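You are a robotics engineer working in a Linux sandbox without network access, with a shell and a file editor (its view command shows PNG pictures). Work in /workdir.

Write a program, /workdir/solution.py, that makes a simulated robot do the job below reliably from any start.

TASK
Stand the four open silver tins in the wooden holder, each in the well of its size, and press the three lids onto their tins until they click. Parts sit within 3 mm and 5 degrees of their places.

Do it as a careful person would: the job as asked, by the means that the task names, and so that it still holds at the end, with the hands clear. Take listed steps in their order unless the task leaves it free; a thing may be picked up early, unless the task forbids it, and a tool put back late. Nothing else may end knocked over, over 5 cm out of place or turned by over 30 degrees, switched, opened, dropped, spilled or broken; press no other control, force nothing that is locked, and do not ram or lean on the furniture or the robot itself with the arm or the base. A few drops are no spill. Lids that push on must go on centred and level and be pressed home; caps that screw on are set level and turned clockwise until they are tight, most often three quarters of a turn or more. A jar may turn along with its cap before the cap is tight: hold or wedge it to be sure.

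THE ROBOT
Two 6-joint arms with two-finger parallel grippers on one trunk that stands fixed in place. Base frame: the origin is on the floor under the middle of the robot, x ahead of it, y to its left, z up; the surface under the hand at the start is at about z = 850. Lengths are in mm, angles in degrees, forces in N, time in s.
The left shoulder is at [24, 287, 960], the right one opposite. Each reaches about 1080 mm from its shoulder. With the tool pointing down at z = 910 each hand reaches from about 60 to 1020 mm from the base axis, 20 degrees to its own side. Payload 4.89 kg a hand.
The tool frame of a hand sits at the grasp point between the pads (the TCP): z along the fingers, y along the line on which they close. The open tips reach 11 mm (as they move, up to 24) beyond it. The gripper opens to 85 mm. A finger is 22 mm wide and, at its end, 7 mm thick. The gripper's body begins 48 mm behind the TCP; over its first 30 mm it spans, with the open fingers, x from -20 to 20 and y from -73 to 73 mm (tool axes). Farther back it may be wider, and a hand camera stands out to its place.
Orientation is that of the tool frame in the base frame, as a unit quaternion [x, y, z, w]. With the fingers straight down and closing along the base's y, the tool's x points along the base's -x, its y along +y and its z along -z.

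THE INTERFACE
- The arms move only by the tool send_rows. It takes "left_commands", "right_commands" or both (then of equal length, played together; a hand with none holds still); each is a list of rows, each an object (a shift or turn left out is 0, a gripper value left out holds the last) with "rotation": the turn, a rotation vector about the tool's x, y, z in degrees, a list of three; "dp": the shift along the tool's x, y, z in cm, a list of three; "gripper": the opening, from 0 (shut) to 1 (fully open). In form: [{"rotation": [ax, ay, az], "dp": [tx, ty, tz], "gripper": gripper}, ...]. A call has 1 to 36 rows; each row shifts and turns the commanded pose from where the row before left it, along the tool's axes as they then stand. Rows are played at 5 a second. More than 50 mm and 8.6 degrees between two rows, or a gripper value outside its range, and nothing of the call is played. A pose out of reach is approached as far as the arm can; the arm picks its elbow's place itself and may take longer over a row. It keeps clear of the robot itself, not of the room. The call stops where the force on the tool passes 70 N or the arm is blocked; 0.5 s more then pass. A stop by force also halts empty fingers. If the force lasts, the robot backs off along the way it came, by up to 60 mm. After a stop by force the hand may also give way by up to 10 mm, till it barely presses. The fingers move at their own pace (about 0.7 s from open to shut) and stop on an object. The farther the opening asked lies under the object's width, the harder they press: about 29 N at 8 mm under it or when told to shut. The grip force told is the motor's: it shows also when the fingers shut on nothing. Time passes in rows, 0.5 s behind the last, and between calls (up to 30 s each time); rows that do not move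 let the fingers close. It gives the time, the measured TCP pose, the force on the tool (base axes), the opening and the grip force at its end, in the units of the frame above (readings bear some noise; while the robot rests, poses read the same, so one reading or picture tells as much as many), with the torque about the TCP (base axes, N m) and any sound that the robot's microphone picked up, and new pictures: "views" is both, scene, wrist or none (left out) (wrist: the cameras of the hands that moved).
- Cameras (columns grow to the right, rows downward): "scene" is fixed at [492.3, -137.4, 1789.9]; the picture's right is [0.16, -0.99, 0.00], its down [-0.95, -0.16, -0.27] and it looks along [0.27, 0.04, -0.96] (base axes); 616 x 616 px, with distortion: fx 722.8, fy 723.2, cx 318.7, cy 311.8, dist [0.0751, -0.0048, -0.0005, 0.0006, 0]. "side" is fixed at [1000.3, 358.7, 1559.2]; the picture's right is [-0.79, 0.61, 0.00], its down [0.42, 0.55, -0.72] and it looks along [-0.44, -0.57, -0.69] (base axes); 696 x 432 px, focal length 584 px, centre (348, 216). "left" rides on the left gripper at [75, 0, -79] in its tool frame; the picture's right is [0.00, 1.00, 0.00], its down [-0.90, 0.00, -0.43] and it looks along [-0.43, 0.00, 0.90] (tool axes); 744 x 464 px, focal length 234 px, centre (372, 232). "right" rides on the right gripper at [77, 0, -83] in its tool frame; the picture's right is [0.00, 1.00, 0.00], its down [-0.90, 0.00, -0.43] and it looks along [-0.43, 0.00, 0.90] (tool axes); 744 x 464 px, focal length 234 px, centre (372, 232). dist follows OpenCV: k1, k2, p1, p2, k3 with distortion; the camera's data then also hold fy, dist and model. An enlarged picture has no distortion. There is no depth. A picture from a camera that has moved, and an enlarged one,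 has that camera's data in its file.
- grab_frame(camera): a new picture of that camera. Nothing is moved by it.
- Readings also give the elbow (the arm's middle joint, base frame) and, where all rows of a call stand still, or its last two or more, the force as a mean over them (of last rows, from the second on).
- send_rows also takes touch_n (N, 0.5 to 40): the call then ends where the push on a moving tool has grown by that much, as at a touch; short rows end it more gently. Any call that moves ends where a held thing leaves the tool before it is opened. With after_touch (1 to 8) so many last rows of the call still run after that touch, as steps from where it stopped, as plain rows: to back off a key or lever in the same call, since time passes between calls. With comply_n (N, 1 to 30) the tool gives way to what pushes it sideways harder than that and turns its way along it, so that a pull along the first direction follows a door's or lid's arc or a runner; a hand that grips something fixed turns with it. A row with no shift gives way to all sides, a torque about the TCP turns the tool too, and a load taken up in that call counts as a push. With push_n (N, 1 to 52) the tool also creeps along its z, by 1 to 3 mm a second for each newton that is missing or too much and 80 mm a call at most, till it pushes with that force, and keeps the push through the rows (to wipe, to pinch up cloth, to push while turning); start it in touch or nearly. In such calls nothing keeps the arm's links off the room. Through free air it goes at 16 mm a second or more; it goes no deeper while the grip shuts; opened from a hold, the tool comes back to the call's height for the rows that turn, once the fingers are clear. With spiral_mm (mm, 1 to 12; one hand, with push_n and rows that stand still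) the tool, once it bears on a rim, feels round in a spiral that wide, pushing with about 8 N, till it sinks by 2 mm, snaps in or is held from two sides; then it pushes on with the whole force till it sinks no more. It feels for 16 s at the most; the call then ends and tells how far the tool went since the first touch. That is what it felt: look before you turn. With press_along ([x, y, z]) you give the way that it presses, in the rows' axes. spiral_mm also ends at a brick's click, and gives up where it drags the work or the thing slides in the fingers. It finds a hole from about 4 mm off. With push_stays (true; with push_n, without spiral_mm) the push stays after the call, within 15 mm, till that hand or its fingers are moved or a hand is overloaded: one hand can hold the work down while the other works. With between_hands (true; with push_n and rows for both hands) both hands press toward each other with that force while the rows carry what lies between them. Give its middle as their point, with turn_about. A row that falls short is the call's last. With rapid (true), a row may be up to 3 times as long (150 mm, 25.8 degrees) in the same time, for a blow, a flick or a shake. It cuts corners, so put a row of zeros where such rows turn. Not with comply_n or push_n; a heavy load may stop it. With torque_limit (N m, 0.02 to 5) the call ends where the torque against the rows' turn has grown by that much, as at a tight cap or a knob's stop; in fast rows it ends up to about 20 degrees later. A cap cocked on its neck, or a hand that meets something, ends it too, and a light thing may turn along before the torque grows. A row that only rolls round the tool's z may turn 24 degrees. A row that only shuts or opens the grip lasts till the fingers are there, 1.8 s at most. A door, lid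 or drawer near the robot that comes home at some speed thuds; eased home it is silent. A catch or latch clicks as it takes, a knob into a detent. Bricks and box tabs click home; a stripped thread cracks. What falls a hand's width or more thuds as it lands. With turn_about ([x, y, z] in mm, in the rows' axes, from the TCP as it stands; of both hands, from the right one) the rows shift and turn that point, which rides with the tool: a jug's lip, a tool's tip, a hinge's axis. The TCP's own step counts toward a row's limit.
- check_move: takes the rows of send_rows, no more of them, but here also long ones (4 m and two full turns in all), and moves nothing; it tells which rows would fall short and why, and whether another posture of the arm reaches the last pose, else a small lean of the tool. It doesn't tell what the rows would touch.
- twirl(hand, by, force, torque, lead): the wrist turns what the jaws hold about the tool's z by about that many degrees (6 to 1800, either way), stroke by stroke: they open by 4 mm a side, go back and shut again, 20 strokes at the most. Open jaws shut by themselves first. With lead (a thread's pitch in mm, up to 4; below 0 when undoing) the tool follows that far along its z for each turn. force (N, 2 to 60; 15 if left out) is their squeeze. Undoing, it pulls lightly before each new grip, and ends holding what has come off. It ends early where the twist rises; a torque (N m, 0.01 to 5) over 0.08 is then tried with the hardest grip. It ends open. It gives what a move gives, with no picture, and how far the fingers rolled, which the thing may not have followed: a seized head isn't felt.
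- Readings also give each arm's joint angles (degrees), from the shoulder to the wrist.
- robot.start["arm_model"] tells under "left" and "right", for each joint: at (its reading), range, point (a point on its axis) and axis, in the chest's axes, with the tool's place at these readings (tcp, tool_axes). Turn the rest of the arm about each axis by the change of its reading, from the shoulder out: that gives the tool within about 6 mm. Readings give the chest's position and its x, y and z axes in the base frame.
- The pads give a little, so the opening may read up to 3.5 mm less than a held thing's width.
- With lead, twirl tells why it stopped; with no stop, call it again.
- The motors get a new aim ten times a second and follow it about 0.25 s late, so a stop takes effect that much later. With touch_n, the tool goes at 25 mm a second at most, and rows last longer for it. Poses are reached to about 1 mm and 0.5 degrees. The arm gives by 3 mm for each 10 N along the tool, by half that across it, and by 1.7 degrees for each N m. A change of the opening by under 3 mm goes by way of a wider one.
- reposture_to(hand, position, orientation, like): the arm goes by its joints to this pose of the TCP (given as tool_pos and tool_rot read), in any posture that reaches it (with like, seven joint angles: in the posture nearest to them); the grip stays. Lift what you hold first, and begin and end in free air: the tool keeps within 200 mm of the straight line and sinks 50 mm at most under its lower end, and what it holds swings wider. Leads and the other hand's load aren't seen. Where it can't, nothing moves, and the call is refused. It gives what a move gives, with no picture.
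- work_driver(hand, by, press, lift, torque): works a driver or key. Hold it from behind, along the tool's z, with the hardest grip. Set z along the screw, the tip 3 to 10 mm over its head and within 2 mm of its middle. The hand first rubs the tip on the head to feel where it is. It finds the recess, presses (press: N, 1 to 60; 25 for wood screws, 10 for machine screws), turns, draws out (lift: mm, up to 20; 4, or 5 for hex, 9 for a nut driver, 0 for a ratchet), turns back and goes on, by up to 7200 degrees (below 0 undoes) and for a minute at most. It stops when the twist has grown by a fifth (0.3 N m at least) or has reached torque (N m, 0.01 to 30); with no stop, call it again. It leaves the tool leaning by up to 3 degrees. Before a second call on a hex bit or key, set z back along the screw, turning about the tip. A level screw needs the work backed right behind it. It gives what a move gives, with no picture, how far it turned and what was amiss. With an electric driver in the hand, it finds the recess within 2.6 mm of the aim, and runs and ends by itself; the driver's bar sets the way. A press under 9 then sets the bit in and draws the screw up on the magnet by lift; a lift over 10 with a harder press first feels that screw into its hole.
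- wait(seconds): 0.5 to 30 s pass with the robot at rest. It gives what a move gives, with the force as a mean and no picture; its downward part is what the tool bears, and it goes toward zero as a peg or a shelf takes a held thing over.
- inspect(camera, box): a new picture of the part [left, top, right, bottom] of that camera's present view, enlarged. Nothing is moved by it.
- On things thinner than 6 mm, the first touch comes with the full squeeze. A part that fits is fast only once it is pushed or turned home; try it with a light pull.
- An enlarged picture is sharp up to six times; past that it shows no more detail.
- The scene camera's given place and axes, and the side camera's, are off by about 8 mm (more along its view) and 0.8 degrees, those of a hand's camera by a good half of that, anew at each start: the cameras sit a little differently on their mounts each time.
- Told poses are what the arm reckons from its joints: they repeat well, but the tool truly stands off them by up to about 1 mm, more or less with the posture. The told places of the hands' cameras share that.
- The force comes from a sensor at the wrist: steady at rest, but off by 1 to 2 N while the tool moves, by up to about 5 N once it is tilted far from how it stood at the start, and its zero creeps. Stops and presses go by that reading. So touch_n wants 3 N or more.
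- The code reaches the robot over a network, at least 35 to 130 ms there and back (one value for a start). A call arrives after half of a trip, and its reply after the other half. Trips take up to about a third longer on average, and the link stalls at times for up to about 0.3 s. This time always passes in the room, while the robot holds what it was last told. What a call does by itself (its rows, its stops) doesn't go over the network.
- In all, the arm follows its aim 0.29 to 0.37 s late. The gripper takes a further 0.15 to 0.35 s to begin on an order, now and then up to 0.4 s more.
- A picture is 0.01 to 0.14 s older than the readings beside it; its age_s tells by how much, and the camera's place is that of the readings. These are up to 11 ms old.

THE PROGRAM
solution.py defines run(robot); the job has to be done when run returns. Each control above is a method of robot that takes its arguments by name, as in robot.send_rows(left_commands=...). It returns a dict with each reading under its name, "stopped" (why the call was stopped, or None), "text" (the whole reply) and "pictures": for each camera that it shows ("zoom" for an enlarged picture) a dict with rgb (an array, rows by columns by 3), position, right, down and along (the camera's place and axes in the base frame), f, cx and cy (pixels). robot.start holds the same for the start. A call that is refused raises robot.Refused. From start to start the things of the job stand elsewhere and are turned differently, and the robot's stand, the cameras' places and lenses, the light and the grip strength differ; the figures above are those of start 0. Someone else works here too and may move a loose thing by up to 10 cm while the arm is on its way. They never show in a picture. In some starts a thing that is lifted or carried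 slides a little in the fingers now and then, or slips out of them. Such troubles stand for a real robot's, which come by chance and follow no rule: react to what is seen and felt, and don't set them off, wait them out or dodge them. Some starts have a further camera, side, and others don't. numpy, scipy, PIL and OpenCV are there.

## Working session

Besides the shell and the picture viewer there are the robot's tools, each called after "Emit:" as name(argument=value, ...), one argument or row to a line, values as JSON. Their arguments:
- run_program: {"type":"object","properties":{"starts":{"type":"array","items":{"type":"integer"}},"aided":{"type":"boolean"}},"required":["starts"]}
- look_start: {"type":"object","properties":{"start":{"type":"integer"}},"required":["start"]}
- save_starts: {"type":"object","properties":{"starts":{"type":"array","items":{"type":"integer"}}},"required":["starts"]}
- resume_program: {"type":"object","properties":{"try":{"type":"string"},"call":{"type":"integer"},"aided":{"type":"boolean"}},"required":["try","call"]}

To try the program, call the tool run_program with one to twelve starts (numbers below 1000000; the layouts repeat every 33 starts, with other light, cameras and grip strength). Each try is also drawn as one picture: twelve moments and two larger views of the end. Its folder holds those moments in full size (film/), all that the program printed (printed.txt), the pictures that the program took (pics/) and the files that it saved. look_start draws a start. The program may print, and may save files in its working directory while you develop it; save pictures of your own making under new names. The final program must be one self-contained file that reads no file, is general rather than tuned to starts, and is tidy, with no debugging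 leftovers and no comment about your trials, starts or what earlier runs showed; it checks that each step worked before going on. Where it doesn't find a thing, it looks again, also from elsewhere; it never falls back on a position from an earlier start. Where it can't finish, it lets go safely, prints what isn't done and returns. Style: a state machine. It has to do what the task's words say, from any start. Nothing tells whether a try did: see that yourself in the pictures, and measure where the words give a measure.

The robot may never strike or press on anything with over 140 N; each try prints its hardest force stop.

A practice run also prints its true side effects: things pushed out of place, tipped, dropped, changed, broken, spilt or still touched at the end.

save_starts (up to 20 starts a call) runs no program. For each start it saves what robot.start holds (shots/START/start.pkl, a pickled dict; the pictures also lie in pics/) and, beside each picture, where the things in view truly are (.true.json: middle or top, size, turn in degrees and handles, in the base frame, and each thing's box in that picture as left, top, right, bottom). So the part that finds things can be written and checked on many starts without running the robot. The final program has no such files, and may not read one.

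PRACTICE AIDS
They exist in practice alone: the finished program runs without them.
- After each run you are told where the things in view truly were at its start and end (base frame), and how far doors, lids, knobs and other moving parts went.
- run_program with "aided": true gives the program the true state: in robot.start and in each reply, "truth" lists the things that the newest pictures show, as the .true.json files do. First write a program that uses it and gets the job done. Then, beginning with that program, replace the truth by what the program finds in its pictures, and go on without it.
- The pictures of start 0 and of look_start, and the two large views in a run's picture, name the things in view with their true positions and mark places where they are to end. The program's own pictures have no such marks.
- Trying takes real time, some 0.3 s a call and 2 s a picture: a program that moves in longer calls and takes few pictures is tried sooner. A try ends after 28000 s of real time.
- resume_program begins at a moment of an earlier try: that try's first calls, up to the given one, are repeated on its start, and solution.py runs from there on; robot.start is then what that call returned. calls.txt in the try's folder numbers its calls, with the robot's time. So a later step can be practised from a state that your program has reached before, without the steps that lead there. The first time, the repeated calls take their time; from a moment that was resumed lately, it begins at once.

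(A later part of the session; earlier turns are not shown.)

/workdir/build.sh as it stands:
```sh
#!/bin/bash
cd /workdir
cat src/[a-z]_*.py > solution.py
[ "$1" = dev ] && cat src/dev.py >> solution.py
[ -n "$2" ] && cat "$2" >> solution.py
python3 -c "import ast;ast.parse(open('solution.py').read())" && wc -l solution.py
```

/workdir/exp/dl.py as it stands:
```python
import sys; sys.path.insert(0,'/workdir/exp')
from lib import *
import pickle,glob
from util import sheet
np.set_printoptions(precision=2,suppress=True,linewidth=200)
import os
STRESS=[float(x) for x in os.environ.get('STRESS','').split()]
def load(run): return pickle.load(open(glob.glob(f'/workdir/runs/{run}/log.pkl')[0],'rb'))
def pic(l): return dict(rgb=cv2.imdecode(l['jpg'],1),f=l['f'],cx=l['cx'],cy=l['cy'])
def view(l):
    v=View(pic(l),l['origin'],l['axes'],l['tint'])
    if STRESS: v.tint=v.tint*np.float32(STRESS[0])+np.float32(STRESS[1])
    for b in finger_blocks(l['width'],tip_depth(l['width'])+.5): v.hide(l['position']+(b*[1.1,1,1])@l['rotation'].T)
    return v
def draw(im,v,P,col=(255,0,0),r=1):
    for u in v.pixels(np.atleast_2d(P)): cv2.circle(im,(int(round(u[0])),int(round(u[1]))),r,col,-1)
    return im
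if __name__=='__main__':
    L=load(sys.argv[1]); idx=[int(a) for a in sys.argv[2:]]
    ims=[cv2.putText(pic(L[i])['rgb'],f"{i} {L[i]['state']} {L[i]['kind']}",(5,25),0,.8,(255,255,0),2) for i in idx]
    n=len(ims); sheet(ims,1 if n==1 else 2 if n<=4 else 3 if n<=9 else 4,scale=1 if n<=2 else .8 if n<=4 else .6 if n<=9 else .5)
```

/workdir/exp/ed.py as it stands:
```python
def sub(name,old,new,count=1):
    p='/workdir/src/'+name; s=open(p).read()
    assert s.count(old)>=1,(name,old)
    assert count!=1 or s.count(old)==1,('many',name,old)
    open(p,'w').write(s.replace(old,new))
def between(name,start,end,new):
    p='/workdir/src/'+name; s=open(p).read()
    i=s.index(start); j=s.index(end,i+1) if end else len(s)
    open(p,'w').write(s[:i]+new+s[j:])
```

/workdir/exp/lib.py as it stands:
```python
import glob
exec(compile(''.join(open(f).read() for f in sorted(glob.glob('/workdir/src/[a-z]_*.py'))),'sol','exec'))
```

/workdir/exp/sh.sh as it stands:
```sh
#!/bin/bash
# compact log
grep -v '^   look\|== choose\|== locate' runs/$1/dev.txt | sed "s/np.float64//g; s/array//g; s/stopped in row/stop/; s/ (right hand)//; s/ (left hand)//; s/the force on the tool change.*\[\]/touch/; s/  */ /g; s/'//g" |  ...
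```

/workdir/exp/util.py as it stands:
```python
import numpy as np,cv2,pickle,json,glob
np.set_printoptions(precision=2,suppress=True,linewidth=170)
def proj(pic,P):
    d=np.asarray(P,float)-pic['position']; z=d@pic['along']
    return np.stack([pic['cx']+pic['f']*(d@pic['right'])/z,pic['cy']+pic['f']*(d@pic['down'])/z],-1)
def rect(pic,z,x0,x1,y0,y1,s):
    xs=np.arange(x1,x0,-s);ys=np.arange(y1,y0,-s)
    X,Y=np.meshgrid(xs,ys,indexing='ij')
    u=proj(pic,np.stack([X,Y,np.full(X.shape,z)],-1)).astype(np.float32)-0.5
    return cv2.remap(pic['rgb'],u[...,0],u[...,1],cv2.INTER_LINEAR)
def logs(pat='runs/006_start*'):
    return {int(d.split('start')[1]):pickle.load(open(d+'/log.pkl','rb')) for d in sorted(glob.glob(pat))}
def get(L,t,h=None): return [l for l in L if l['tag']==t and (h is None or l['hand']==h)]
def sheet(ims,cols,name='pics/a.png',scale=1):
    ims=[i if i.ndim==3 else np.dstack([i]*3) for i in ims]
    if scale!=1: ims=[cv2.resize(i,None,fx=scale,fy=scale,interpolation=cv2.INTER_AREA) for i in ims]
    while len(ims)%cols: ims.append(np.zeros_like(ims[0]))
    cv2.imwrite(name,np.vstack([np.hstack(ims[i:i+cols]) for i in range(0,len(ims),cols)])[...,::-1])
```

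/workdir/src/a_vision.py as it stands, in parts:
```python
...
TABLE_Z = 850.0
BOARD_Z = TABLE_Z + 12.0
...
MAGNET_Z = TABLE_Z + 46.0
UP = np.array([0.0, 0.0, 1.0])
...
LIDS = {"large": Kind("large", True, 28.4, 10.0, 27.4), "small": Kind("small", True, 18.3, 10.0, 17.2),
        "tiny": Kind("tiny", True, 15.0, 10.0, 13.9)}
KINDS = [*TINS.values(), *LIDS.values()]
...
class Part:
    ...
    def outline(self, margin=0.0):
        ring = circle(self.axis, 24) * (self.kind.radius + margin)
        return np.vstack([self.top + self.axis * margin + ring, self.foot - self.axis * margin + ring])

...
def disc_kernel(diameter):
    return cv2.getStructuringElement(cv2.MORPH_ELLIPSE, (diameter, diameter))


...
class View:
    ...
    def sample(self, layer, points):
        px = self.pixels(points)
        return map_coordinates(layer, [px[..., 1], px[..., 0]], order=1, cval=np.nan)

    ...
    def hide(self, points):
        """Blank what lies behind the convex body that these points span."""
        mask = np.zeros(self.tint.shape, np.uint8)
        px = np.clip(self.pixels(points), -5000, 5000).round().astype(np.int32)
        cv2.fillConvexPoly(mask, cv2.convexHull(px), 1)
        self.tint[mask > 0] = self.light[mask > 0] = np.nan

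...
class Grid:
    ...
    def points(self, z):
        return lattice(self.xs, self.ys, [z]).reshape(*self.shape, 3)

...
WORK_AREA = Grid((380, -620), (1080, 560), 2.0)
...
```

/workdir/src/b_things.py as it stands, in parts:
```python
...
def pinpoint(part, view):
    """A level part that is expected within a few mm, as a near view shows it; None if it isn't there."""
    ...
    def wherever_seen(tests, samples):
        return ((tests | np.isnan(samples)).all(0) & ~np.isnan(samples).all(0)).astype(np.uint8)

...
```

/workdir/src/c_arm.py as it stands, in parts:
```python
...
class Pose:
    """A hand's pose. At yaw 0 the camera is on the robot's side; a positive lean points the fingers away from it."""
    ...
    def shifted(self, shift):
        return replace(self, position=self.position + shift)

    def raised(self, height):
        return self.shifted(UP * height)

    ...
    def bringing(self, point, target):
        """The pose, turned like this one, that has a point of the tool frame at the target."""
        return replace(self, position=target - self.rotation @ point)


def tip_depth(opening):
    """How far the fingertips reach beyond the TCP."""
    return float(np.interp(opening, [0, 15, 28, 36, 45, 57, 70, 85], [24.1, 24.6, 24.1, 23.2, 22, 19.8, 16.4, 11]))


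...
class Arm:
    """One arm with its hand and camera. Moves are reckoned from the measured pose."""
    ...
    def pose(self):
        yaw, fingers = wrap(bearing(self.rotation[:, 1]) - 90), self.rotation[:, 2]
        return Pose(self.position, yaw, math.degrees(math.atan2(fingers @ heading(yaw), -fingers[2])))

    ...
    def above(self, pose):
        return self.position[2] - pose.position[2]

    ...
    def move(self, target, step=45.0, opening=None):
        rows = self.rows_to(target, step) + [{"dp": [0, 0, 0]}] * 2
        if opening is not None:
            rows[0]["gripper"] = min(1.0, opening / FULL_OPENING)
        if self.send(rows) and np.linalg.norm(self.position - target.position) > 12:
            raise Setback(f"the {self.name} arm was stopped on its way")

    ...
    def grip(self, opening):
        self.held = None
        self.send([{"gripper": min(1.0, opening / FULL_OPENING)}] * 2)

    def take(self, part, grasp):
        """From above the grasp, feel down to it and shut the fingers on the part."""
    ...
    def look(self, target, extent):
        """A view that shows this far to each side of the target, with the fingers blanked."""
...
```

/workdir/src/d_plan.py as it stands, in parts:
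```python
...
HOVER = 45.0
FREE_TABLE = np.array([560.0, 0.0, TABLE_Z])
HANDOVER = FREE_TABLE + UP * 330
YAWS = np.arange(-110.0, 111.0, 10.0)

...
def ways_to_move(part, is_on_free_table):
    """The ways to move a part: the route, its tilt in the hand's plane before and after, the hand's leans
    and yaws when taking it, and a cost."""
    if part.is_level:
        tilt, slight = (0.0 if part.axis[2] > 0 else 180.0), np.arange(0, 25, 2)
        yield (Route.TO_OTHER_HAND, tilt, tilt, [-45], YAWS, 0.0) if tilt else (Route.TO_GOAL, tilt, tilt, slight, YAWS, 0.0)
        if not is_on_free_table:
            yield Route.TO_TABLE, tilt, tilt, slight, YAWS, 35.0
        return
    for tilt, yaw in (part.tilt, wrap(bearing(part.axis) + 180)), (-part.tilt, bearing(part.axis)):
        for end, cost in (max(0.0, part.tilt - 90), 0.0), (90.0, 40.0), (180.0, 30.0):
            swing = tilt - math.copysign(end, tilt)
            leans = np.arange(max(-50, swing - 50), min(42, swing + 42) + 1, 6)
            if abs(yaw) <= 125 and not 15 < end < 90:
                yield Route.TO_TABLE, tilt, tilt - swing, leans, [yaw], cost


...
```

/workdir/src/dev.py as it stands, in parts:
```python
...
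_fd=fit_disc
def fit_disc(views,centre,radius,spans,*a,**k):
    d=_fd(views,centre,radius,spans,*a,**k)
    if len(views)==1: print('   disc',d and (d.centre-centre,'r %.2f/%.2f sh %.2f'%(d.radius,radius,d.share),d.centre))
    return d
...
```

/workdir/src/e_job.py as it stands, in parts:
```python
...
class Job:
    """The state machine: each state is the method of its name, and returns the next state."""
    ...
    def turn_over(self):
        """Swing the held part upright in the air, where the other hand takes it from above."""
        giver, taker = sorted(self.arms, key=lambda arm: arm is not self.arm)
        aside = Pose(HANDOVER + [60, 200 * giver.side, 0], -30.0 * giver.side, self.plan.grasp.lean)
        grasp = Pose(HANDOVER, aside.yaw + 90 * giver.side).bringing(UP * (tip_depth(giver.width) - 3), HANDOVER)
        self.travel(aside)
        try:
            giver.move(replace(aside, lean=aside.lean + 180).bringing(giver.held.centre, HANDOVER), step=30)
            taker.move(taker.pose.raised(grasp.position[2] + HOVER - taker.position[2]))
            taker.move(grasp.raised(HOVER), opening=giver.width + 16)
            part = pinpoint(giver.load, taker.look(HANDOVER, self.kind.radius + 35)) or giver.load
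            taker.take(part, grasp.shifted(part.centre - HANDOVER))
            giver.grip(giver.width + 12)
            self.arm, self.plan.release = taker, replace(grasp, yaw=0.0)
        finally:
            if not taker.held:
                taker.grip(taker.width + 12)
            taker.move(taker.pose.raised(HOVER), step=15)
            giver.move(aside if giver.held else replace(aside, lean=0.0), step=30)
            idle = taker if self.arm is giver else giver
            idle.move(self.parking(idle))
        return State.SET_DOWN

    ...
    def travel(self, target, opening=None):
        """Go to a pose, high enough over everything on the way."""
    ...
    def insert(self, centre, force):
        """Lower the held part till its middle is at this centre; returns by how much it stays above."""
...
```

```bash
cd /workdir && cat > /tmp/e.py <<'E'
import sys; sys.path.insert(0,'exp')
from ed import *
between('b_things.py','    tints = np.array([view.sample(view.tint, WORK_AREA.points(MAGNET_Z','def study_part','''    knobs = np.array([view.sample(view.tint, WORK_AREA.points(MAGNET_Z - 8)) for view in views])
    red = cv2.dilate(cv2.morphologyEx(wherever_seen(knobs < -0.6, knobs), cv2.MORPH_OPEN, disc_kernel(5)), disc_kernel(7))
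    views = deepcopy(views)
    for body, view in product(bodies, views):
        view.hide(body.outline(4.0))
    tints = np.array([view.sample(view.tint, WORK_AREA.points(BOARD_Z)) for view in views])
    lights = np.array([view.sample(view.light, WORK_AREA.points(BOARD_Z)) for view in views])
    covered = cv2.medianBlur(wherever_seen((np.abs(tints) > 0.1) | (lights < np.nanmedian(lights) - 0.9), tints), 3)
    return np.select([red > 0, np.isnan(tints + knobs).all(0), covered > 0], [MAGNET_Z, np.nan, BOARD_Z], TABLE_Z)


''')
E
python3 /tmp/e.py; cat > exp/only_tiny_lid.py <<'E'

_init=Job.__init__
def _init2(self,robot):
    _init(self,robot); self.done={k for k in KINDS if k!=LIDS['tiny']}
Job.__init__=_init2
E
./build.sh dev exp/only_tiny_lid.py; sed -n 279,282p runs/013_start12/calls.txt | cut -c1-150
```

```text
1525 solution.py
279 497.5 s send_rows
280 497.6 s inspect
281 501.9 s send_rows
282 505.3 s send_rows
```

Emit:
resume_program(
  try="013_start12",
  call=280,
  aided=true,
)

```text
start 12: the program ran to its end; ended at 716 s after 116 calls; force stops 0; side effects: none; picture: runs/014_start12/film.png
truly, at the start (base frame, mm): tiny silver tin middle [712.0, -324.0, 863.0], turned -89.0 degrees; small silver tin middle [927.0, -219.0, 873.0], turned 33.0 degrees; silver disc tin middle [825.0, -190.0, 871.0], turned -90.0 degrees; large silver tin middle [892.0, -298.0, 874.0], turned -46.0 degrees; tiny silver lid middle [740.0, -105.0, 855.0], turned -90.0 degrees; small silver lid middle [726.0, -46.0, 855.0], turned 147.0 degrees; large silver lid middle [756.0, 37.0, 855.0], turned -88.0 degrees; glass bowl middle [779.0, -424.0, 890.0], turned -93.0 degrees; small binder clip jaw middle [778.0, -429.0, 874.0], turned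 to -0.0 degrees (shut 0.0, open 38.0); small binder clip lever middle [782.0, -434.0, 879.0], turned to -0.0 degrees (shut 0.0, open 160.0); pick-up magnet middle [740.0, 120.0, 872.0], turned -90.0 degrees; small binder clip middle [778.0, -428.0, 872.0], turned -112.0 degrees; small binder clip lever middle [782.0, -434.0, 876.0], turned to -0.0 degrees (shut 0.0, open 160.0); small binder clip jaw middle [798.0, -438.0, 879.0], turned to -0.0 degrees (shut 0.0, open 38.0); small binder clip middle [798.0, -438.0, 877.0], turned 74.0 degrees; kitchen scale tare button middle [764.0, 195.0, 869.0], slid to -0.0 (shut 0.0, open 2.0)
truly, at the end (base frame, mm): tiny silver tin middle [840.0, 31.0, 874.0], turned -83.0 degrees; small silver tin middle [840.0, -40.0, 874.0], turned 33.0 degrees; silver disc tin middle [912.0, 31.0, 873.0], turned -64.0 degrees; large silver tin middle [911.0, -40.0, 876.0], turned -26.0 degrees; tiny silver lid middle [840.0, 31.0, 881.0], turned -151.0 degrees; small silver lid middle [840.0, -40.0, 881.0], turned 97.0 degrees; large silver lid middle [911.0, -40.0, 884.0], turned -15.0 degrees; aa battery middle [737.0, 550.0, 857.0], turned -82.0 degrees; glass bowl middle [779.0, -424.0, 890.0], turned -93.0 degrees; small binder clip jaw middle [778.0, -429.0, 874.0], turned to -0.0 degrees (shut 0.0, open 38.0); small binder clip middle [778.0, -428.0, 872.0], turned -112.0 degrees; small binder clip lever middle [782.0, -434.0, 879.0], turned to -0.0 degrees (shut 0.0, open 160.0); cell tester middle [769.0, 425.0, 862.0], turned -90.0 degrees; small binder clip lever middle [782.0, -434.0, 876.0], turned to -0.0 degrees (shut 0.0, open 160.0); cell tester test button middle [790.0, 394.0, 876.0], slid to -0.0 (shut 0.0, open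 5.0); small binder clip jaw middle [798.0, -438.0, 879.0], turned to -0.0 degrees (shut 0.0, open 38.0)
truly, parts that move: small binder clip jaw turns from 0 (shut) to 38 (open) degrees: -0 at the start, -0 to -0 on the way, -0 at the end; small binder clip lever turns from 0 (shut) to 160 (open) degrees: -0 at the start, -0 to -0 on the way, -0 at the end; small binder clip lever turns from 0 (shut) to 160 (open) degrees: -0 at the start, -0 to -0 on the way, -0 at the end; small binder clip jaw turns from 0 (shut) to 38 (open) degrees: -0 at the start, -0 to -0 on the way, -0 at the end; kitchen scale tare button slides from 0 (shut) to 2 (open) mm: -0 at the start, -0 to -0 on the way, -0 at the end; small binder clip jaw turns from 0 (shut) to 38 (open) degrees: -0 at the start, -0 to -0 on the way, -0 at the end; cell tester test button slides from 0 (shut) to 5 (open) mm: -0 at the start, -0 to -0 on the way, -0 at the end; small binder clip lever turns from 0 (shut) to 160 (open) degrees: -0 at the start, -0 to -0 on the way, -0 at the end
set_down (tiny lid): it slipped out of the fingers
All four tins stand in their wells, and the lids are on. t 716.5
```

```bash
cd /workdir && exp/sh.sh 014_start12 | cut -c1-190 | sed -n 4,80p; grep -A3 "== turn_over" runs/014_start12/dev.txt | grep look
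```

```text
== survey None t=506.7 n=6
 holder (([875.1, -5.3, 872. ]), (-0.04))
 holder (([875.5, -4.9, 872. ]), (-0.05))
== pick tiny lid t=532.9 n=23
 plan [560.3 1.5 855. ] tilt 180 brg -180 (right, ([569.4, 6.8, 876.8]), 30, -45, ([569.1, 5.3, 876.8]), 30, -45, TO_OTHER_HAND, 8.2)
 disc (([ 0.6, -0.9, 0. ]), r 14.40/14.60 sh 1.00, ([560.9, 0.6, 860. ]))
 call 29 right {touch_n: 4.0} [570.5, 5.9, 877.2] F [0.5, 0.3, -0.5] w 39.9 []
 call 30 right {} [570.5, 5.9, 877.3] F [0.3, 0.2, -0.2] w 29.6 []
== turn_over tiny lid t=547.5 n=30
 disc (([-1. , 0.9, 0. ]), r 14.62/13.90 sh 0.74, ([ 567.9, -8.3, 1183.1]))
 call 38 left {touch_n: 4.0} [568.4, -8.4, 1199.5] F [0.8, -0.3, -0.2] w 45.1 []
 call 39 left {} [568.2, -8.3, 1199.6] F [1.8, -0.1, 0.5] w 30.0 []
 call 40 right {} [555.4, -16.9, 1158.4] F [1.7, -1.5, 1.5] w 41.6 []
== set_down tiny lid t=579.5 n=43
set_down (tiny lid): it slipped out of the fingers
== recover tiny lid t=584.2 n=45
 call 46 left {} [560.4, -0.3, 925.4] F [0.5, -0.4, 0.5] w 19.9 []
== pick tiny lid t=600.5 n=56
 plan [557.6 -64.1 855. ] tilt 180 brg -180 (right, ([567.5, -60.5, 876.8]), 20, -45, ([569.1, 5.3, 876.8]), 30, -45, TO_OTHER_HAND, 8.2)
 disc (([1.4, 0.5, 0. ]), r 14.37/14.60 sh 1.00, ([559. , -63.7, 860. ]))
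 call 61 right {touch_n: 4.0} [569.3, -60.2, 876.7] F [-0.2, 0.2, -0.7] w 39.9 []
 call 62 right {} [569.3, -60.3, 876.8] F [0.1, 0.0, -0.6] w 29.6 []
== turn_over tiny lid t=611.3 n=62
 disc (([-1.2, 1.1, 0. ]), r 14.26/13.90 sh 0.75, ([ 567.6, -8.1, 1182.7]))
 call 70 left {touch_n: 4.0} [567.9, -7.7, 1198.5] F [0.7, -0.8, 0.1] w 46.0 []
 call 71 left {} [568.0, -7.6, 1198.6] F [1.1, -0.7, 0.6] w 29.6 []
 call 72 right {} [555.7, -16.9, 1158.5] F [1.1, -0.9, 1.6] w 41.6 []
== set_down tiny lid t=643.3 n=75
 call 79 left {touch_n: 4.0} [560.2, 0.0, 878.9] F [0.4, -0.6, 1.1] w 29.6 stop 9: touch
 call 80 left {} [560.2, 0.0, 878.9] F [0.7, -0.4, 0.2] w 38.4 []
== pick tiny lid t=660.6 n=86
 plan [561.4 2. 855. ] tilt 0 brg 0 (left, ([563.6, 0.8, 876.6]), -30, 4, ([841.1, 29.2, 902.1]), -50, 4, TO_GOAL, 6.3)
 disc (([ 0.4, -0. , 0. ]), r 13.73/13.90 sh 0.97, ([561.8, 2. , 860. ]))
 call 91 left {touch_n: 4.0} [564.3, 0.4, 876.0] F [0.8, -0.4, -0.1] w 39.9 []
 call 92 left {} [564.3, 0.5, 876.0] F [1.0, -0.4, -0.1] w 29.2 []
== cap tiny lid t=670.9 n=93
 grip zero 0.71 [(0.0, 0.71, [0.0, 0.0]), (-6.0, 0.49, [-3.5, 4.5]), (6.0, 0.49, [-3.0, 2.5])]
 disc (([-0.2, 1.4, 0. ]), r 13.02/13.10 sh 0.96, ([839.3, 32.5, 884.5]))
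 call 101 left {touch_n: 4.0} [841.4, 29.7, 903.0] F [0.6, -0.2, 1.0] w 29.2 stop 17: touch
 call 102 left {touch_n: 14} [841.0, 29.9, 901.8] F [0.3, -0.2, 1.3] w 29.2 snap stop 11: touch
 call 103 left {} [841.1, 30.1, 900.9] F [0.3, -0.1, -0.2] w 38.0 []
== verify tiny lid t=691.6 n=104
 disc (([-0.1, 0.9, 0. ]), r 13.76/13.90 sh 0.96, ([839.4, 32. , 885.5]))
== press tiny lid t=695.1 n=107
 call 110 left {touch_n: 30} [839.9, 31.6, 908.9] F [-0.1, -0.1, 3.1] w 0.0 stop 29: touch
== inspect tiny lid t=707.4 n=111
 holder (([875. , -3.7, 872. ]), (-0.15))
== finish tiny lid t=710.6 n=115
All four tins stand in their wells, and the lids are on.
   look 11 left [ 559.2   -0.1 1247.8]
   look 17 left [ 561.5    0.7 1246.7]
```

```bash
cd /workdir && cat > /tmp/e.py <<'E'
import sys; sys.path.insert(0,'exp')
from ed import *
sub('d_plan.py','''HANDOVER = FREE_TABLE + UP * 330
''','')
sub('d_plan.py','[-45], YAWS','[-50], YAWS')
between('e_job.py','        aside = Pose(HANDOVER','            giver.grip(giver.width + 12)','''        meeting = FREE_TABLE + [0, 150 * taker.side, 350]       # nearer to the giver, its wrist can't bend so far
        aside = Pose(meeting + [60, 300 * giver.side, -20], 38.0 * taker.side, self.plan.grasp.lean)
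        grasp = Pose(meeting, -52.0 * taker.side).bringing(UP * (tip_depth(giver.width) - 3), meeting)
        self.travel(aside)
        try:
            giver.move(replace(aside, lean=aside.lean + 180).bringing(giver.held.centre, meeting), step=30)
            taker.move(taker.pose.raised(HOVER - taker.above(grasp)))
            taker.move(grasp.raised(HOVER), opening=giver.width + 16)
            part = pinpoint(giver.load, taker.look(meeting, self.kind.radius + 35)) or giver.load
            taker.take(part, grasp.shifted(part.centre - meeting))
''')
sub('dev.py','''def fit_disc(views,centre''','''_tk=Arm.take
def _tk2(self,part,grasp):
    if part.centre[2]>1000: print('   handover',part.centre,'tilt %.1f'%part.tilt)
    _tk(self,part,grasp)
Arm.take=_tk2
def fit_disc(views,centre''')
E
python3 /tmp/e.py; ./build.sh dev exp/only_tiny_lid.py
```

```text
1530 solution.py
```

Emit:
resume_program(
  try="013_start12",
  call=280,
  aided=true,
)

```text
start 12: the program ran to its end; ended at 652 s after 84 calls; force stops 0; side effects: none; picture: runs/015_start12/film.png
truly, at the start (base frame, mm): tiny silver tin middle [712.0, -324.0, 863.0], turned -89.0 degrees; small silver tin middle [927.0, -219.0, 873.0], turned 33.0 degrees; silver disc tin middle [825.0, -190.0, 871.0], turned -90.0 degrees; large silver tin middle [892.0, -298.0, 874.0], turned -46.0 degrees; tiny silver lid middle [740.0, -105.0, 855.0], turned -90.0 degrees; small silver lid middle [726.0, -46.0, 855.0], turned 147.0 degrees; large silver lid middle [756.0, 37.0, 855.0], turned -88.0 degrees; glass bowl middle [779.0, -424.0, 890.0], turned -93.0 degrees; small binder clip jaw middle [778.0, -429.0, 874.0], turned to -0.0 degrees (shut 0.0, open 38.0); small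 binder clip lever middle [782.0, -434.0, 879.0], turned to -0.0 degrees (shut 0.0, open 160.0); pick-up magnet middle [740.0, 120.0, 872.0], turned -90.0 degrees; small binder clip middle [778.0, -428.0, 872.0], turned -112.0 degrees; small binder clip lever middle [782.0, -434.0, 876.0], turned to -0.0 degrees (shut 0.0, open 160.0); small binder clip jaw middle [798.0, -438.0, 879.0], turned to -0.0 degrees (shut 0.0, open 38.0); small binder clip middle [798.0, -438.0, 877.0], turned 74.0 degrees; kitchen scale tare button middle [764.0, 195.0, 869.0], slid to -0.0 (shut 0.0, open 2.0)
truly, at the end (base frame, mm): tiny silver tin middle [840.0, 31.0, 874.0], turned -83.0 degrees; small silver tin middle [840.0, -40.0, 874.0], turned 33.0 degrees; silver disc tin middle [912.0, 31.0, 873.0], turned -64.0 degrees; large silver tin middle [911.0, -40.0, 876.0], turned -26.0 degrees; tiny silver lid middle [840.0, 31.0, 881.0], turned -68.0 degrees; small silver lid middle [840.0, -40.0, 881.0], turned 97.0 degrees; large silver lid middle [911.0, -40.0, 884.0], turned -15.0 degrees; glass bowl middle [779.0, -424.0, 890.0], turned -93.0 degrees; small binder clip jaw middle [778.0, -429.0, 874.0], turned to -0.0 degrees (shut 0.0, open 38.0); small binder clip middle [778.0, -428.0, 872.0], turned -112.0 degrees; small binder clip lever middle [782.0, -434.0, 879.0], turned to -0.0 degrees (shut 0.0, open 160.0); cell tester middle [769.0, 425.0, 862.0], turned -90.0 degrees; small binder clip lever middle [782.0, -434.0, 876.0], turned to -0.0 degrees (shut 0.0, open 160.0); cell tester test button middle [790.0, 394.0, 876.0], slid to -0.0 (shut 0.0, open 5.0); small binder clip jaw middle [798.0, -438.0, 879.0], turned to -0.0 degrees (shut 0.0, open 38.0); small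 binder clip middle [798.0, -438.0, 877.0], turned 74.0 degrees
truly, parts that move: small binder clip jaw turns from 0 (shut) to 38 (open) degrees: -0 at the start, -0 to -0 on the way, -0 at the end; small binder clip lever turns from 0 (shut) to 160 (open) degrees: -0 at the start, -0 to -0 on the way, -0 at the end; small binder clip lever turns from 0 (shut) to 160 (open) degrees: -0 at the start, -0 to -0 on the way, -0 at the end; small binder clip jaw turns from 0 (shut) to 38 (open) degrees: -0 at the start, -0 to -0 on the way, -0 at the end; kitchen scale tare button slides from 0 (shut) to 2 (open) mm: -0 at the start, -0 to -0 on the way, -0 at the end; cell tester test button slides from 0 (shut) to 5 (open) mm: -0 at the start, -0 to -0 on the way, -0 at the end; blue binder clip jaw turns from 0 (shut) to 38 (open) degrees: -0 at the start, -0 to -0 on the way, -0 at the end; small binder clip jaw turns from 0 (shut) to 38 (open) degrees: -0 at the start, -0 to -0 on the way, -0 at the end
All four tins stand in their wells, and the lids are on. t 651.7
```

```bash
cd /workdir && exp/sh.sh 015_start12 | cut -c1-150 | sed -n 8,22p; i=$(grep -A3 "== turn_over" runs/015_start12/dev.txt | grep look | awk '{print $2}'); python3 - $i <<'E'
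import sys; sys.path.insert(0,'exp')
from dl import *
from PIL import Image
L=load('015_start12'); i=int(sys.argv[1]); ims=[pic(L[i-1])['rgb'],pic(L[i])['rgb']]
sheet(ims,2,scale=.7); print(sorted(glob.glob('runs/015_start12/film/*')))
E
```

```text
 plan [560.2 1.5 855. ] tilt 180 brg -180 (right, ([570.9, 7.7, 875.8]), 30, -50, ([570.7, 6.2, 875.8]), 30, -50, TO_OTHER_HAND, 9.9)
 disc (([ 0.7, -1. , 0. ]), r 14.41/14.60 sh 1.00, ([560.9, 0.5, 860. ]))
 call 29 right {touch_n: 4.0} [571.3, 6.3, 874.8] F [0.3, -0.2, -1.0] w 39.9 []
 call 30 right {} [571.3, 6.4, 874.8] F [0.2, -0.1, -0.7] w 29.6 []
== turn_over tiny lid t=547.2 n=30
 disc (([-0.4, 0.8, 0. ]), r 13.84/13.90 sh 0.76, ([ 559.1, 150.1, 1205.3]))
 handover [ 559.1 150.1 1200.3] tilt 0.2
 call 38 left {touch_n: 4.0} [559.0, 149.8, 1220.6] F [0.7, 0.0, 0.2] w 45.1 []
 call 39 left {} [559.2, 150.0, 1221.0] F [1.8, 0.5, -0.1] w 29.2 []
 call 40 right {} [549.7, 142.1, 1180.2] F [1.3, -1.3, 1.2] w 41.6 []
== set_down tiny lid t=578.4 n=43
 call 47 left {touch_n: 4.0} [560.3, -0.4, 875.8] F [0.6, -0.7, 0.7] w 29.2 stop 10: touch
 call 48 left {} [560.2, -0.4, 875.8] F [0.8, -0.5, -0.1] w 38.0 []
== pick tiny lid t=596.4 n=54
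 plan [559.8 -0. 855. ] tilt 0 brg 0 (left, ([559.8, -0. , 875.9]), -30, 0, ([839.1, 31.2, 901.4]), -30, 0, TO_GOAL, 6.1)
['runs/015_start12/film/00_497s.png', 'runs/015_start12/film/01_497s.png', 'runs/015_start12/film/02_526s.png', 'runs/015_start12/film/03_526s.png', 'runs/015_start12/film/04_557s.png', 'runs/015_start12/film/05_557s.png', 'runs/015_start12/film/06_588s.png', 'runs/015_start12/film/07_588s.png', 'runs/015_start12/film/08_621s.png', 'runs/015_start12/film/09_621s.png', 'runs/015_start12/film/10_652s.png', 'runs/015_start12/film/11_652s.png']
```

View /workdir/pics/a.png

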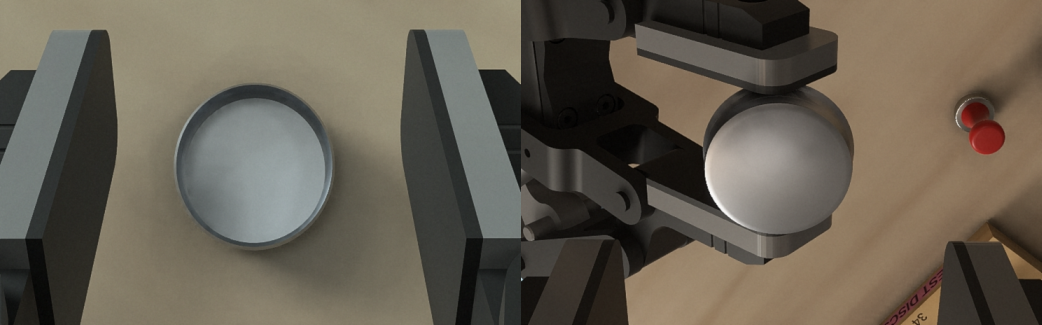

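```bash
cd /workdir && ls && cat build.sh && wc -l src/*.py && ./build.sh dev && wc -l solution.py
```

```text
build.sh
exp
mont.py
pics
runs
shots
solution.py
src
start0
#!/bin/bash
cd /workdir
cat src/[a-z]_*.py > solution.py
[ "$1" = dev ] && cat src/dev.py >> solution.py
[ -n "$2" ] && cat "$2" >> solution.py
python3 -c "import ast;ast.parse(open('solution.py').read())" && wc -l solution.py
  388 src/a_vision.py
  208 src/b_things.py
  253 src/c_arm.py
  211 src/d_plan.py
   90 src/dev.py
  375 src/e_job.py
 1525 total
1525 solution.py
1525 solution.py
```

```bash
cd /workdir && cat src/a_vision.py
```

```text
"""Stand four open tins in their wells in the wooden holder and press the three lids on.

Everything is found with the hand cameras, which are first calibrated on the robot's own fingers.
Lengths are in mm, angles in degrees and forces in N; poses are in the base frame.
"""
import math
from collections import Counter
from contextlib import suppress
from copy import deepcopy
from dataclasses import dataclass, field, replace
from enum import Enum, auto
from functools import cached_property
from itertools import product

import cv2
import numpy as np
from scipy.ndimage import distance_transform_edt, gaussian_filter1d, map_coordinates
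from scipy.optimize import least_squares, linear_sum_assignment
from scipy.spatial.transform import Rotation

# ---------------------------------------------------------------------------------------------
# The things of the job
# ---------------------------------------------------------------------------------------------

TABLE_Z = 850.0
BOARD_Z = TABLE_Z + 12.0
HOLDER_Z = TABLE_Z + 22.0
WELL_FLOOR_Z = HOLDER_Z - 8.5
HOLDER_HALF = 72.0
WELL_PLAY = 0.9             # a well's radius less its tin's
LID_RISE = 1.0              # a lid that is home stands this far above its tin's rim
BOWL_RADIUS, BOWL_Z = 52.0, BOARD_Z + 56.0
MAGNET_Z = TABLE_Z + 46.0
UP = np.array([0.0, 0.0, 1.0])


@dataclass(frozen=True)
class Kind:
    size: str
    is_lid: bool
    radius: float           # where the fingers hold it
    height: float
    face_radius: float      # of the silver disc that it shows from above

    def __str__(self):
        return f"{self.size} {'lid' if self.is_lid else 'tin'}"


TINS = {"large": Kind("large", False, 26.7, 24.0, 26.6), "medium": Kind("medium", False, 20.2, 19.0, 20.0),
        "small": Kind("small", False, 16.7, 21.0, 16.4), "tiny": Kind("tiny", False, 13.4, 21.0, 13.1)}
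LIDS = {"large": Kind("large", True, 28.4, 10.0, 27.4), "small": Kind("small", True, 18.3, 10.0, 17.2),
        "tiny": Kind("tiny", True, 15.0, 10.0, 13.9)}
KINDS = [*TINS.values(), *LIDS.values()]
WELLS = {"large": (36.0, -36.0), "medium": (36.0, 36.0), "small": (-36.0, -36.0), "tiny": (-36.0, 36.0)}


@dataclass
class Part:
    """A tin or lid: its middle, and the axis that points up when it stands the right way."""
    kind: Kind
    centre: np.ndarray
    axis: np.ndarray = field(default_factory=UP.copy)
    misfit: float = 0.0

    @property
    def tilt(self):
        return angle_between(self.axis, UP)

    @property
    def top(self):
        return self.centre + self.axis * self.kind.height / 2

    @property
    def foot(self):
        return self.centre - self.axis * self.kind.height / 2

    @property
    def is_level(self):
        return not 12 < self.tilt < 168

    @property
    def opens_upward(self):
        return (self.axis[2] > 0) != self.kind.is_lid

    @property
    def face_radius(self):
        """Of the disc that it shows from above when it is level."""
        return self.kind.face_radius if self.axis[2] > 0 else self.kind.radius - (0.4 if self.kind.is_lid else 1.0)

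    @property
    def half_height(self):
        """How far it extends above and below its middle."""
        cos = abs(self.axis[2])
        return self.kind.height / 2 * cos + self.kind.radius * math.sqrt(max(0.0, 1 - cos * cos))

    def outline(self, margin=0.0):
        ring = circle(self.axis, 24) * (self.kind.radius + margin)
        return np.vstack([self.top + self.axis * margin + ring, self.foot - self.axis * margin + ring])

    def moved(self, rotation, shift):
        return replace(self, centre=rotation @ self.centre + shift, axis=rotation @ self.axis)


@dataclass
class Holder:
    centre: np.ndarray      # of its top face
    yaw: float

    def place(self, xy):
        xy = np.asarray(xy, float)
        return self.centre + np.concatenate([xy, np.zeros(xy.shape[:-1] + (1,))], -1) @ turn(UP, self.yaw).T

    def well(self, size):
        return self.place(WELLS[size])

    def corners(self):
        return self.place(HOLDER_HALF * np.array([[1, 1], [-1, 1], [-1, -1], [1, -1]]))


# ---------------------------------------------------------------------------------------------
# Geometry
# ---------------------------------------------------------------------------------------------

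def unit(v):
    return v / np.linalg.norm(v, axis=-1, keepdims=True)


def angle_between(a, b):
    return math.degrees(math.acos(np.clip(unit(a) @ unit(b), -1, 1)))


def turn(axis, degrees):
    return Rotation.from_rotvec(np.asarray(axis, float) * math.radians(degrees)).as_matrix()


def heading(degrees):
    return np.array([math.cos(math.radians(degrees)), math.sin(math.radians(degrees)), 0.0])


def bearing(v):
    return math.degrees(math.atan2(v[1], v[0]))


def wrap(degrees):
    return (degrees + 180.0) % 360.0 - 180.0


def flat_distance(a, b):
    return math.hypot(a[0] - b[0], a[1] - b[1])


def square_to(axis):
    """Two unit vectors square to an axis (or to each of several axes)."""
    helper = np.where(np.abs(axis[..., 2:]) > 0.9, [0.0, 1.0, 0.0], UP)
    first = unit(np.cross(helper, axis))
    return first, np.cross(axis, first)


def circle(axis, count):
    first, second = square_to(axis)
    angles = np.linspace(0, 2 * np.pi, count, endpoint=False)[:, None]
    return np.cos(angles) * first + np.sin(angles) * second


def lattice(xs, ys, zs):
    return np.stack(np.meshgrid(xs, ys, zs, indexing="ij"), -1).reshape(-1, 3).astype(float)


def disc_kernel(diameter):
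    return cv2.getStructuringElement(cv2.MORPH_ELLIPSE, (diameter, diameter))


# ---------------------------------------------------------------------------------------------
# Seeing
# ---------------------------------------------------------------------------------------------

SILVER = 0.33               # the tint of the tins; the table's is 0, the board's about 0.16, the holder's -0.27
TIPPED_MISFIT = 0.35        # a patch that a tipped part explains worse than this is something else
OPENING_SHADE = 0.72        # seen from the side, a tin's inside is darker than the table by more than this


class View:
    """A picture with its camera's pose. Its layers are tint (blue over red, against the table's)
    and light (brightness); both are logarithms, and NaN where the picture is hidden."""

    def __init__(self, picture, origin, axes, table_tint=0.0):
        rgb = cv2.GaussianBlur(picture["rgb"].astype(np.float32), (0, 0), 1.0) + 8.0
        self.tint = np.log(rgb[..., 2] / rgb[..., 0]) - np.float32(table_tint)
        self.light = np.log(rgb.mean(2))
        self.origin, self.axes = origin, axes
        self.focal, self.middle = picture["f"], np.array([picture["cx"], picture["cy"]]) - 0.5

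    def pixels(self, points):
        local = (points - self.origin) @ self.axes
        return self.middle + self.focal * local[..., :2] / np.maximum(local[..., 2:], 1.0)

    def sample(self, layer, points):
        px = self.pixels(points)
        return map_coordinates(layer, [px[..., 1], px[..., 0]], order=1, cval=np.nan)

    def sees(self, points):
        return np.isfinite(self.sample(self.tint, np.atleast_2d(points)))

    def hide(self, points):
        """Blank what lies behind the convex body that these points span."""
        mask = np.zeros(self.tint.shape, np.uint8)
        px = np.clip(self.pixels(points), -5000, 5000).round().astype(np.int32)
        cv2.fillConvexPoly(mask, cv2.convexHull(px), 1)
        self.tint[mask > 0] = self.light[mask > 0] = np.nan

    def onto(self, points, z):
        """Slide points along their lines of sight to a height."""
        rays = points - self.origin
        return self.origin + rays * (z - self.origin[2]) / rays[..., 2:]

    def edges(self, layer, points, outward, span, least):
        """Near each point, where the layer falls most steeply going outward; and whether that place
        could be seen and whether it has an edge of at least that slope per mm."""
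        offsets = np.linspace(-span - 0.5, span + 0.5, 61)
        step = offsets[1] - offsets[0]
        profiles = self.sample(layer, points[:, None] + offsets[None, :, None] * outward[:, None])
        seen = np.isfinite(profiles).all(1)
        slopes = -gaussian_filter1d(np.nan_to_num(profiles), max(1.0, 0.25 / step), axis=1, order=1, mode="nearest")
        rows, best = np.arange(len(points)), slopes[:, 2:-2].argmax(1) + 2
        before, peak, after = slopes[rows, best - 1], slopes[rows, best], slopes[rows, best + 1]
        fine = np.clip(0.5 * (before - after) / np.minimum(before - 2 * peak + after, -1e-9), -1, 1)
        found = points + outward * (offsets[best] + step * fine)[:, None]
        return found, seen, seen & (peak / step > least)


class Grid:
    """A rectangle of the table, seen from above."""

    def __init__(self, low, high, step):
        self.low, self.step = np.array(low, float), step
        self.xs, self.ys = (np.arange(a, b, step) for a, b in zip(low, high))
        self.shape = len(self.xs), len(self.ys)

    def points(self, z):
        return lattice(self.xs, self.ys, [z]).reshape(*self.shape, 3)

    def cells(self, points):
        index = np.round((points[..., :2] - self.low) / self.step).astype(int)
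        return tuple(np.clip(index[..., k], 0, self.shape[k] - 1) for k in (0, 1))

    def mask(self, points):
        """The cells under the convex body that these points span."""
        mask = np.zeros(self.shape, np.uint8)
        corners = np.round((points[:, :2] - self.low) / self.step).astype(np.int32)[:, ::-1]
        cv2.fillConvexPoly(mask, cv2.convexHull(np.ascontiguousarray(corners)), 1)
        return mask > 0


WORK_AREA = Grid((380, -620), (1080, 560), 2.0)


def silver_share(view, grid, z):
    """From above: 0 on the ground around, 1 on bright metal, NaN where hidden."""
    tint = view.sample(view.tint, grid.points(z))
    hidden = ~np.isfinite(tint)
    filled = cv2.GaussianBlur(np.where(hidden, 0.0, tint).astype(np.float32), (0, 0), 0.6)
    kernel = disc_kernel(int(72 / grid.step) | 1)
    lowest = cv2.erode(np.where(hidden, 1.0, cv2.medianBlur(filled, 5)).astype(np.float32), kernel)
    ground = np.clip(cv2.dilate(np.where(hidden, -1.0, lowest).astype(np.float32), kernel), 0.0, SILVER - 0.13)
    return np.where(hidden, np.nan, (filled - ground) / (SILVER - ground))


def round_spots(view):
    """The middles (at a tin's height) and radii of the circles around which the tint falls outward, however faintly."""
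    points, radii = WORK_AREA.points(BOARD_Z + 8), np.arange(11.0, 33.0, 1.5)
    tint = view.sample(view.tint, points)
    slopes = np.nan_to_num(np.gradient(tint))
    slopes /= np.hypot(*slopes) + 0.012
    offsets = np.mgrid[-18:19, -18:19] * WORK_AREA.step
    distances, scores = np.maximum(np.hypot(*offsets), 1.0), []
    for radius in radii:
        ring = np.maximum(0.0, 1 - np.abs(distances - radius) / 2.5)
        scores.append(-sum(cv2.filter2D(slope, -1, ring * offset / distances / ring.sum())
                           for slope, offset in zip(slopes, offsets)))
    best, sizes, spots = np.max(scores, axis=0), radii[np.argmax(scores, axis=0)], []
    best[~(cv2.blur(np.nan_to_num(tint), (7, 7)) > 0.2 * SILVER)] = 0
    while best.max() > 0.42:
        cell = np.unravel_index(best.argmax(), best.shape)
        spots.append((points[cell], sizes[cell]))
        best[np.linalg.norm(points - points[cell], axis=-1) < sizes[cell]] = 0
    return spots


def silver_spots(view):
    """The middles (at a tin's height) and radii of the silver patches that could be a tin or lid."""
    z = BOARD_Z + 8
    mask = (np.nan_to_num(silver_share(view, WORK_AREA, z)) > 0.55).astype(np.uint8)
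    mask = cv2.morphologyEx(cv2.morphologyEx(mask, cv2.MORPH_CLOSE, disc_kernel(3)), cv2.MORPH_OPEN, disc_kernel(3))
    depth = cv2.distanceTransform(mask, cv2.DIST_L2, 5) * WORK_AREA.step
    points, spots = WORK_AREA.points(z), []
    while depth.max() > 5.0:
        cell = np.unravel_index(depth.argmax(), depth.shape)
        radius = float(depth[cell])
        near = np.linalg.norm(points - points[cell], axis=-1) < 1.3 * radius + 5
        if radius < 35:
            spots.append((points[near & (mask > 0)].mean(0), radius))
        depth[near] = 0
    return spots


@dataclass
class Disc:
    centre: np.ndarray
    radius: float
    share: float            # how much of the outline that is in sight lies on the circle
    coverage: float         # and how much of the whole outline does


def fit_disc(views, centre, radius, spans):
    """Fit a level circle to the outline of a silver face. A single view leaves its height as given."""
    state, outward = np.array([*centre, radius]), circle(UP, 72)
    free = np.array([1.0, 1.0, len(views) > 1, 1.0])

    def misses(change, traces):
        middle, size = (state + change * free)[:3], state[3] + change[3]
        return np.concatenate([np.linalg.norm(view.onto(points, middle[2]) - middle, axis=1) - size
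                               for view, points in traces])

    for span in spans:
        traces, in_sight = [], 0
        for view in views:
            found, seen, good = view.edges(view.tint, state[:3] + state[3] * outward, outward, span, 0.012)
            if good.sum() < 24:
                return None
            traces.append((view, found[good]))
            in_sight += seen.sum()
        fit = least_squares(misses, np.zeros(4), args=(traces,), loss="cauchy", f_scale=0.15 + 0.08 * span)
        state = state + fit.x * free
        if not 8 < state[3] < 34 or np.linalg.norm(state[:3] - centre) > 30:
            return None
    on_circle = np.sum(np.abs(fit.fun) < 0.25 + 0.0015 * np.linalg.norm(views[0].origin - state[:3]))
    return Disc(state[:3], state[3], on_circle / in_sight, on_circle / (len(views) * len(outward)))


def openness(views, disc):
    """Above 1 for an open mouth, whose wall and floor make a step in the shading; below -1 for a smooth face."""
    insets = np.arange(1.0, 9.1, 0.5)
    points = disc.centre + circle(UP, 48)[:, None] * (disc.radius - insets)[None, :, None]
    profiles = np.concatenate([view.sample(view.light, points) for view in views])
    smooth = np.vander(insets, 3)
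    steps = np.ptp(profiles - profiles @ smooth @ np.linalg.pinv(smooth), axis=1)
    return math.log(np.nanmedian(steps) / 0.085) / 0.25


def is_silver(views, disc):
    """Whether a disc is bluer than the table, and than what lies around it."""
    inner, outer = (np.nanmedian([view.sample(view.tint, disc.centre + circle(UP, 48) * radius) for view in views])
                    for radius in (disc.radius - 3, disc.radius + 5))
    return max(0.3 * SILVER, outer + 0.04) < inner < 2 * SILVER


def meeting_point(first, a, second, b):
    """Where the lines of sight through a and b come closest, and the gap between them there."""
    u, v = unit(a - first.origin), unit(b - second.origin)
    s, t = np.linalg.lstsq(np.stack([u, -v], 1), second.origin - first.origin, rcond=None)[0]
    p, q = first.origin + s * u, second.origin + t * v
    return (p + q) / 2, float(np.linalg.norm(p - q))


def paired_spots(first, second, find_spots):
    """The places and radii of the spots that both views show."""
    partners = find_spots(second)
    for a, radius in find_spots(first):
        matches = [meeting_point(first, a, second, b) for b, _ in partners]
        matches = [(gap, point) for point, gap in matches if gap < 7 and TABLE_Z - 15 < point[2] < TABLE_Z + 65]
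        if matches:
            yield min(matches, key=lambda match: match[0])[1], radius


def silver_things(first, second):
    """The level discs that two views show, and the places of the other silver things."""
    discs, others = [], []
    for find_spots in (round_spots, silver_spots):
        for point, radius in paired_spots(first, second, find_spots):
            if any(flat_distance(point, disc.centre) < disc.radius + 6 for disc in discs):
                continue
            fits = [fit_disc([first, second], point, start, (5.0, 2.5, 1.5)) for start in (radius, radius + 4)]
            disc = max(filter(None, fits), key=lambda fit: fit.share, default=None)
            if disc and disc.share > 0.7 and is_silver([first, second], disc):
                discs = [other for other in discs if flat_distance(disc.centre, other.centre) > 5] + [disc]
            elif find_spots is silver_spots:
                others.append(point)
    return discs, others
```

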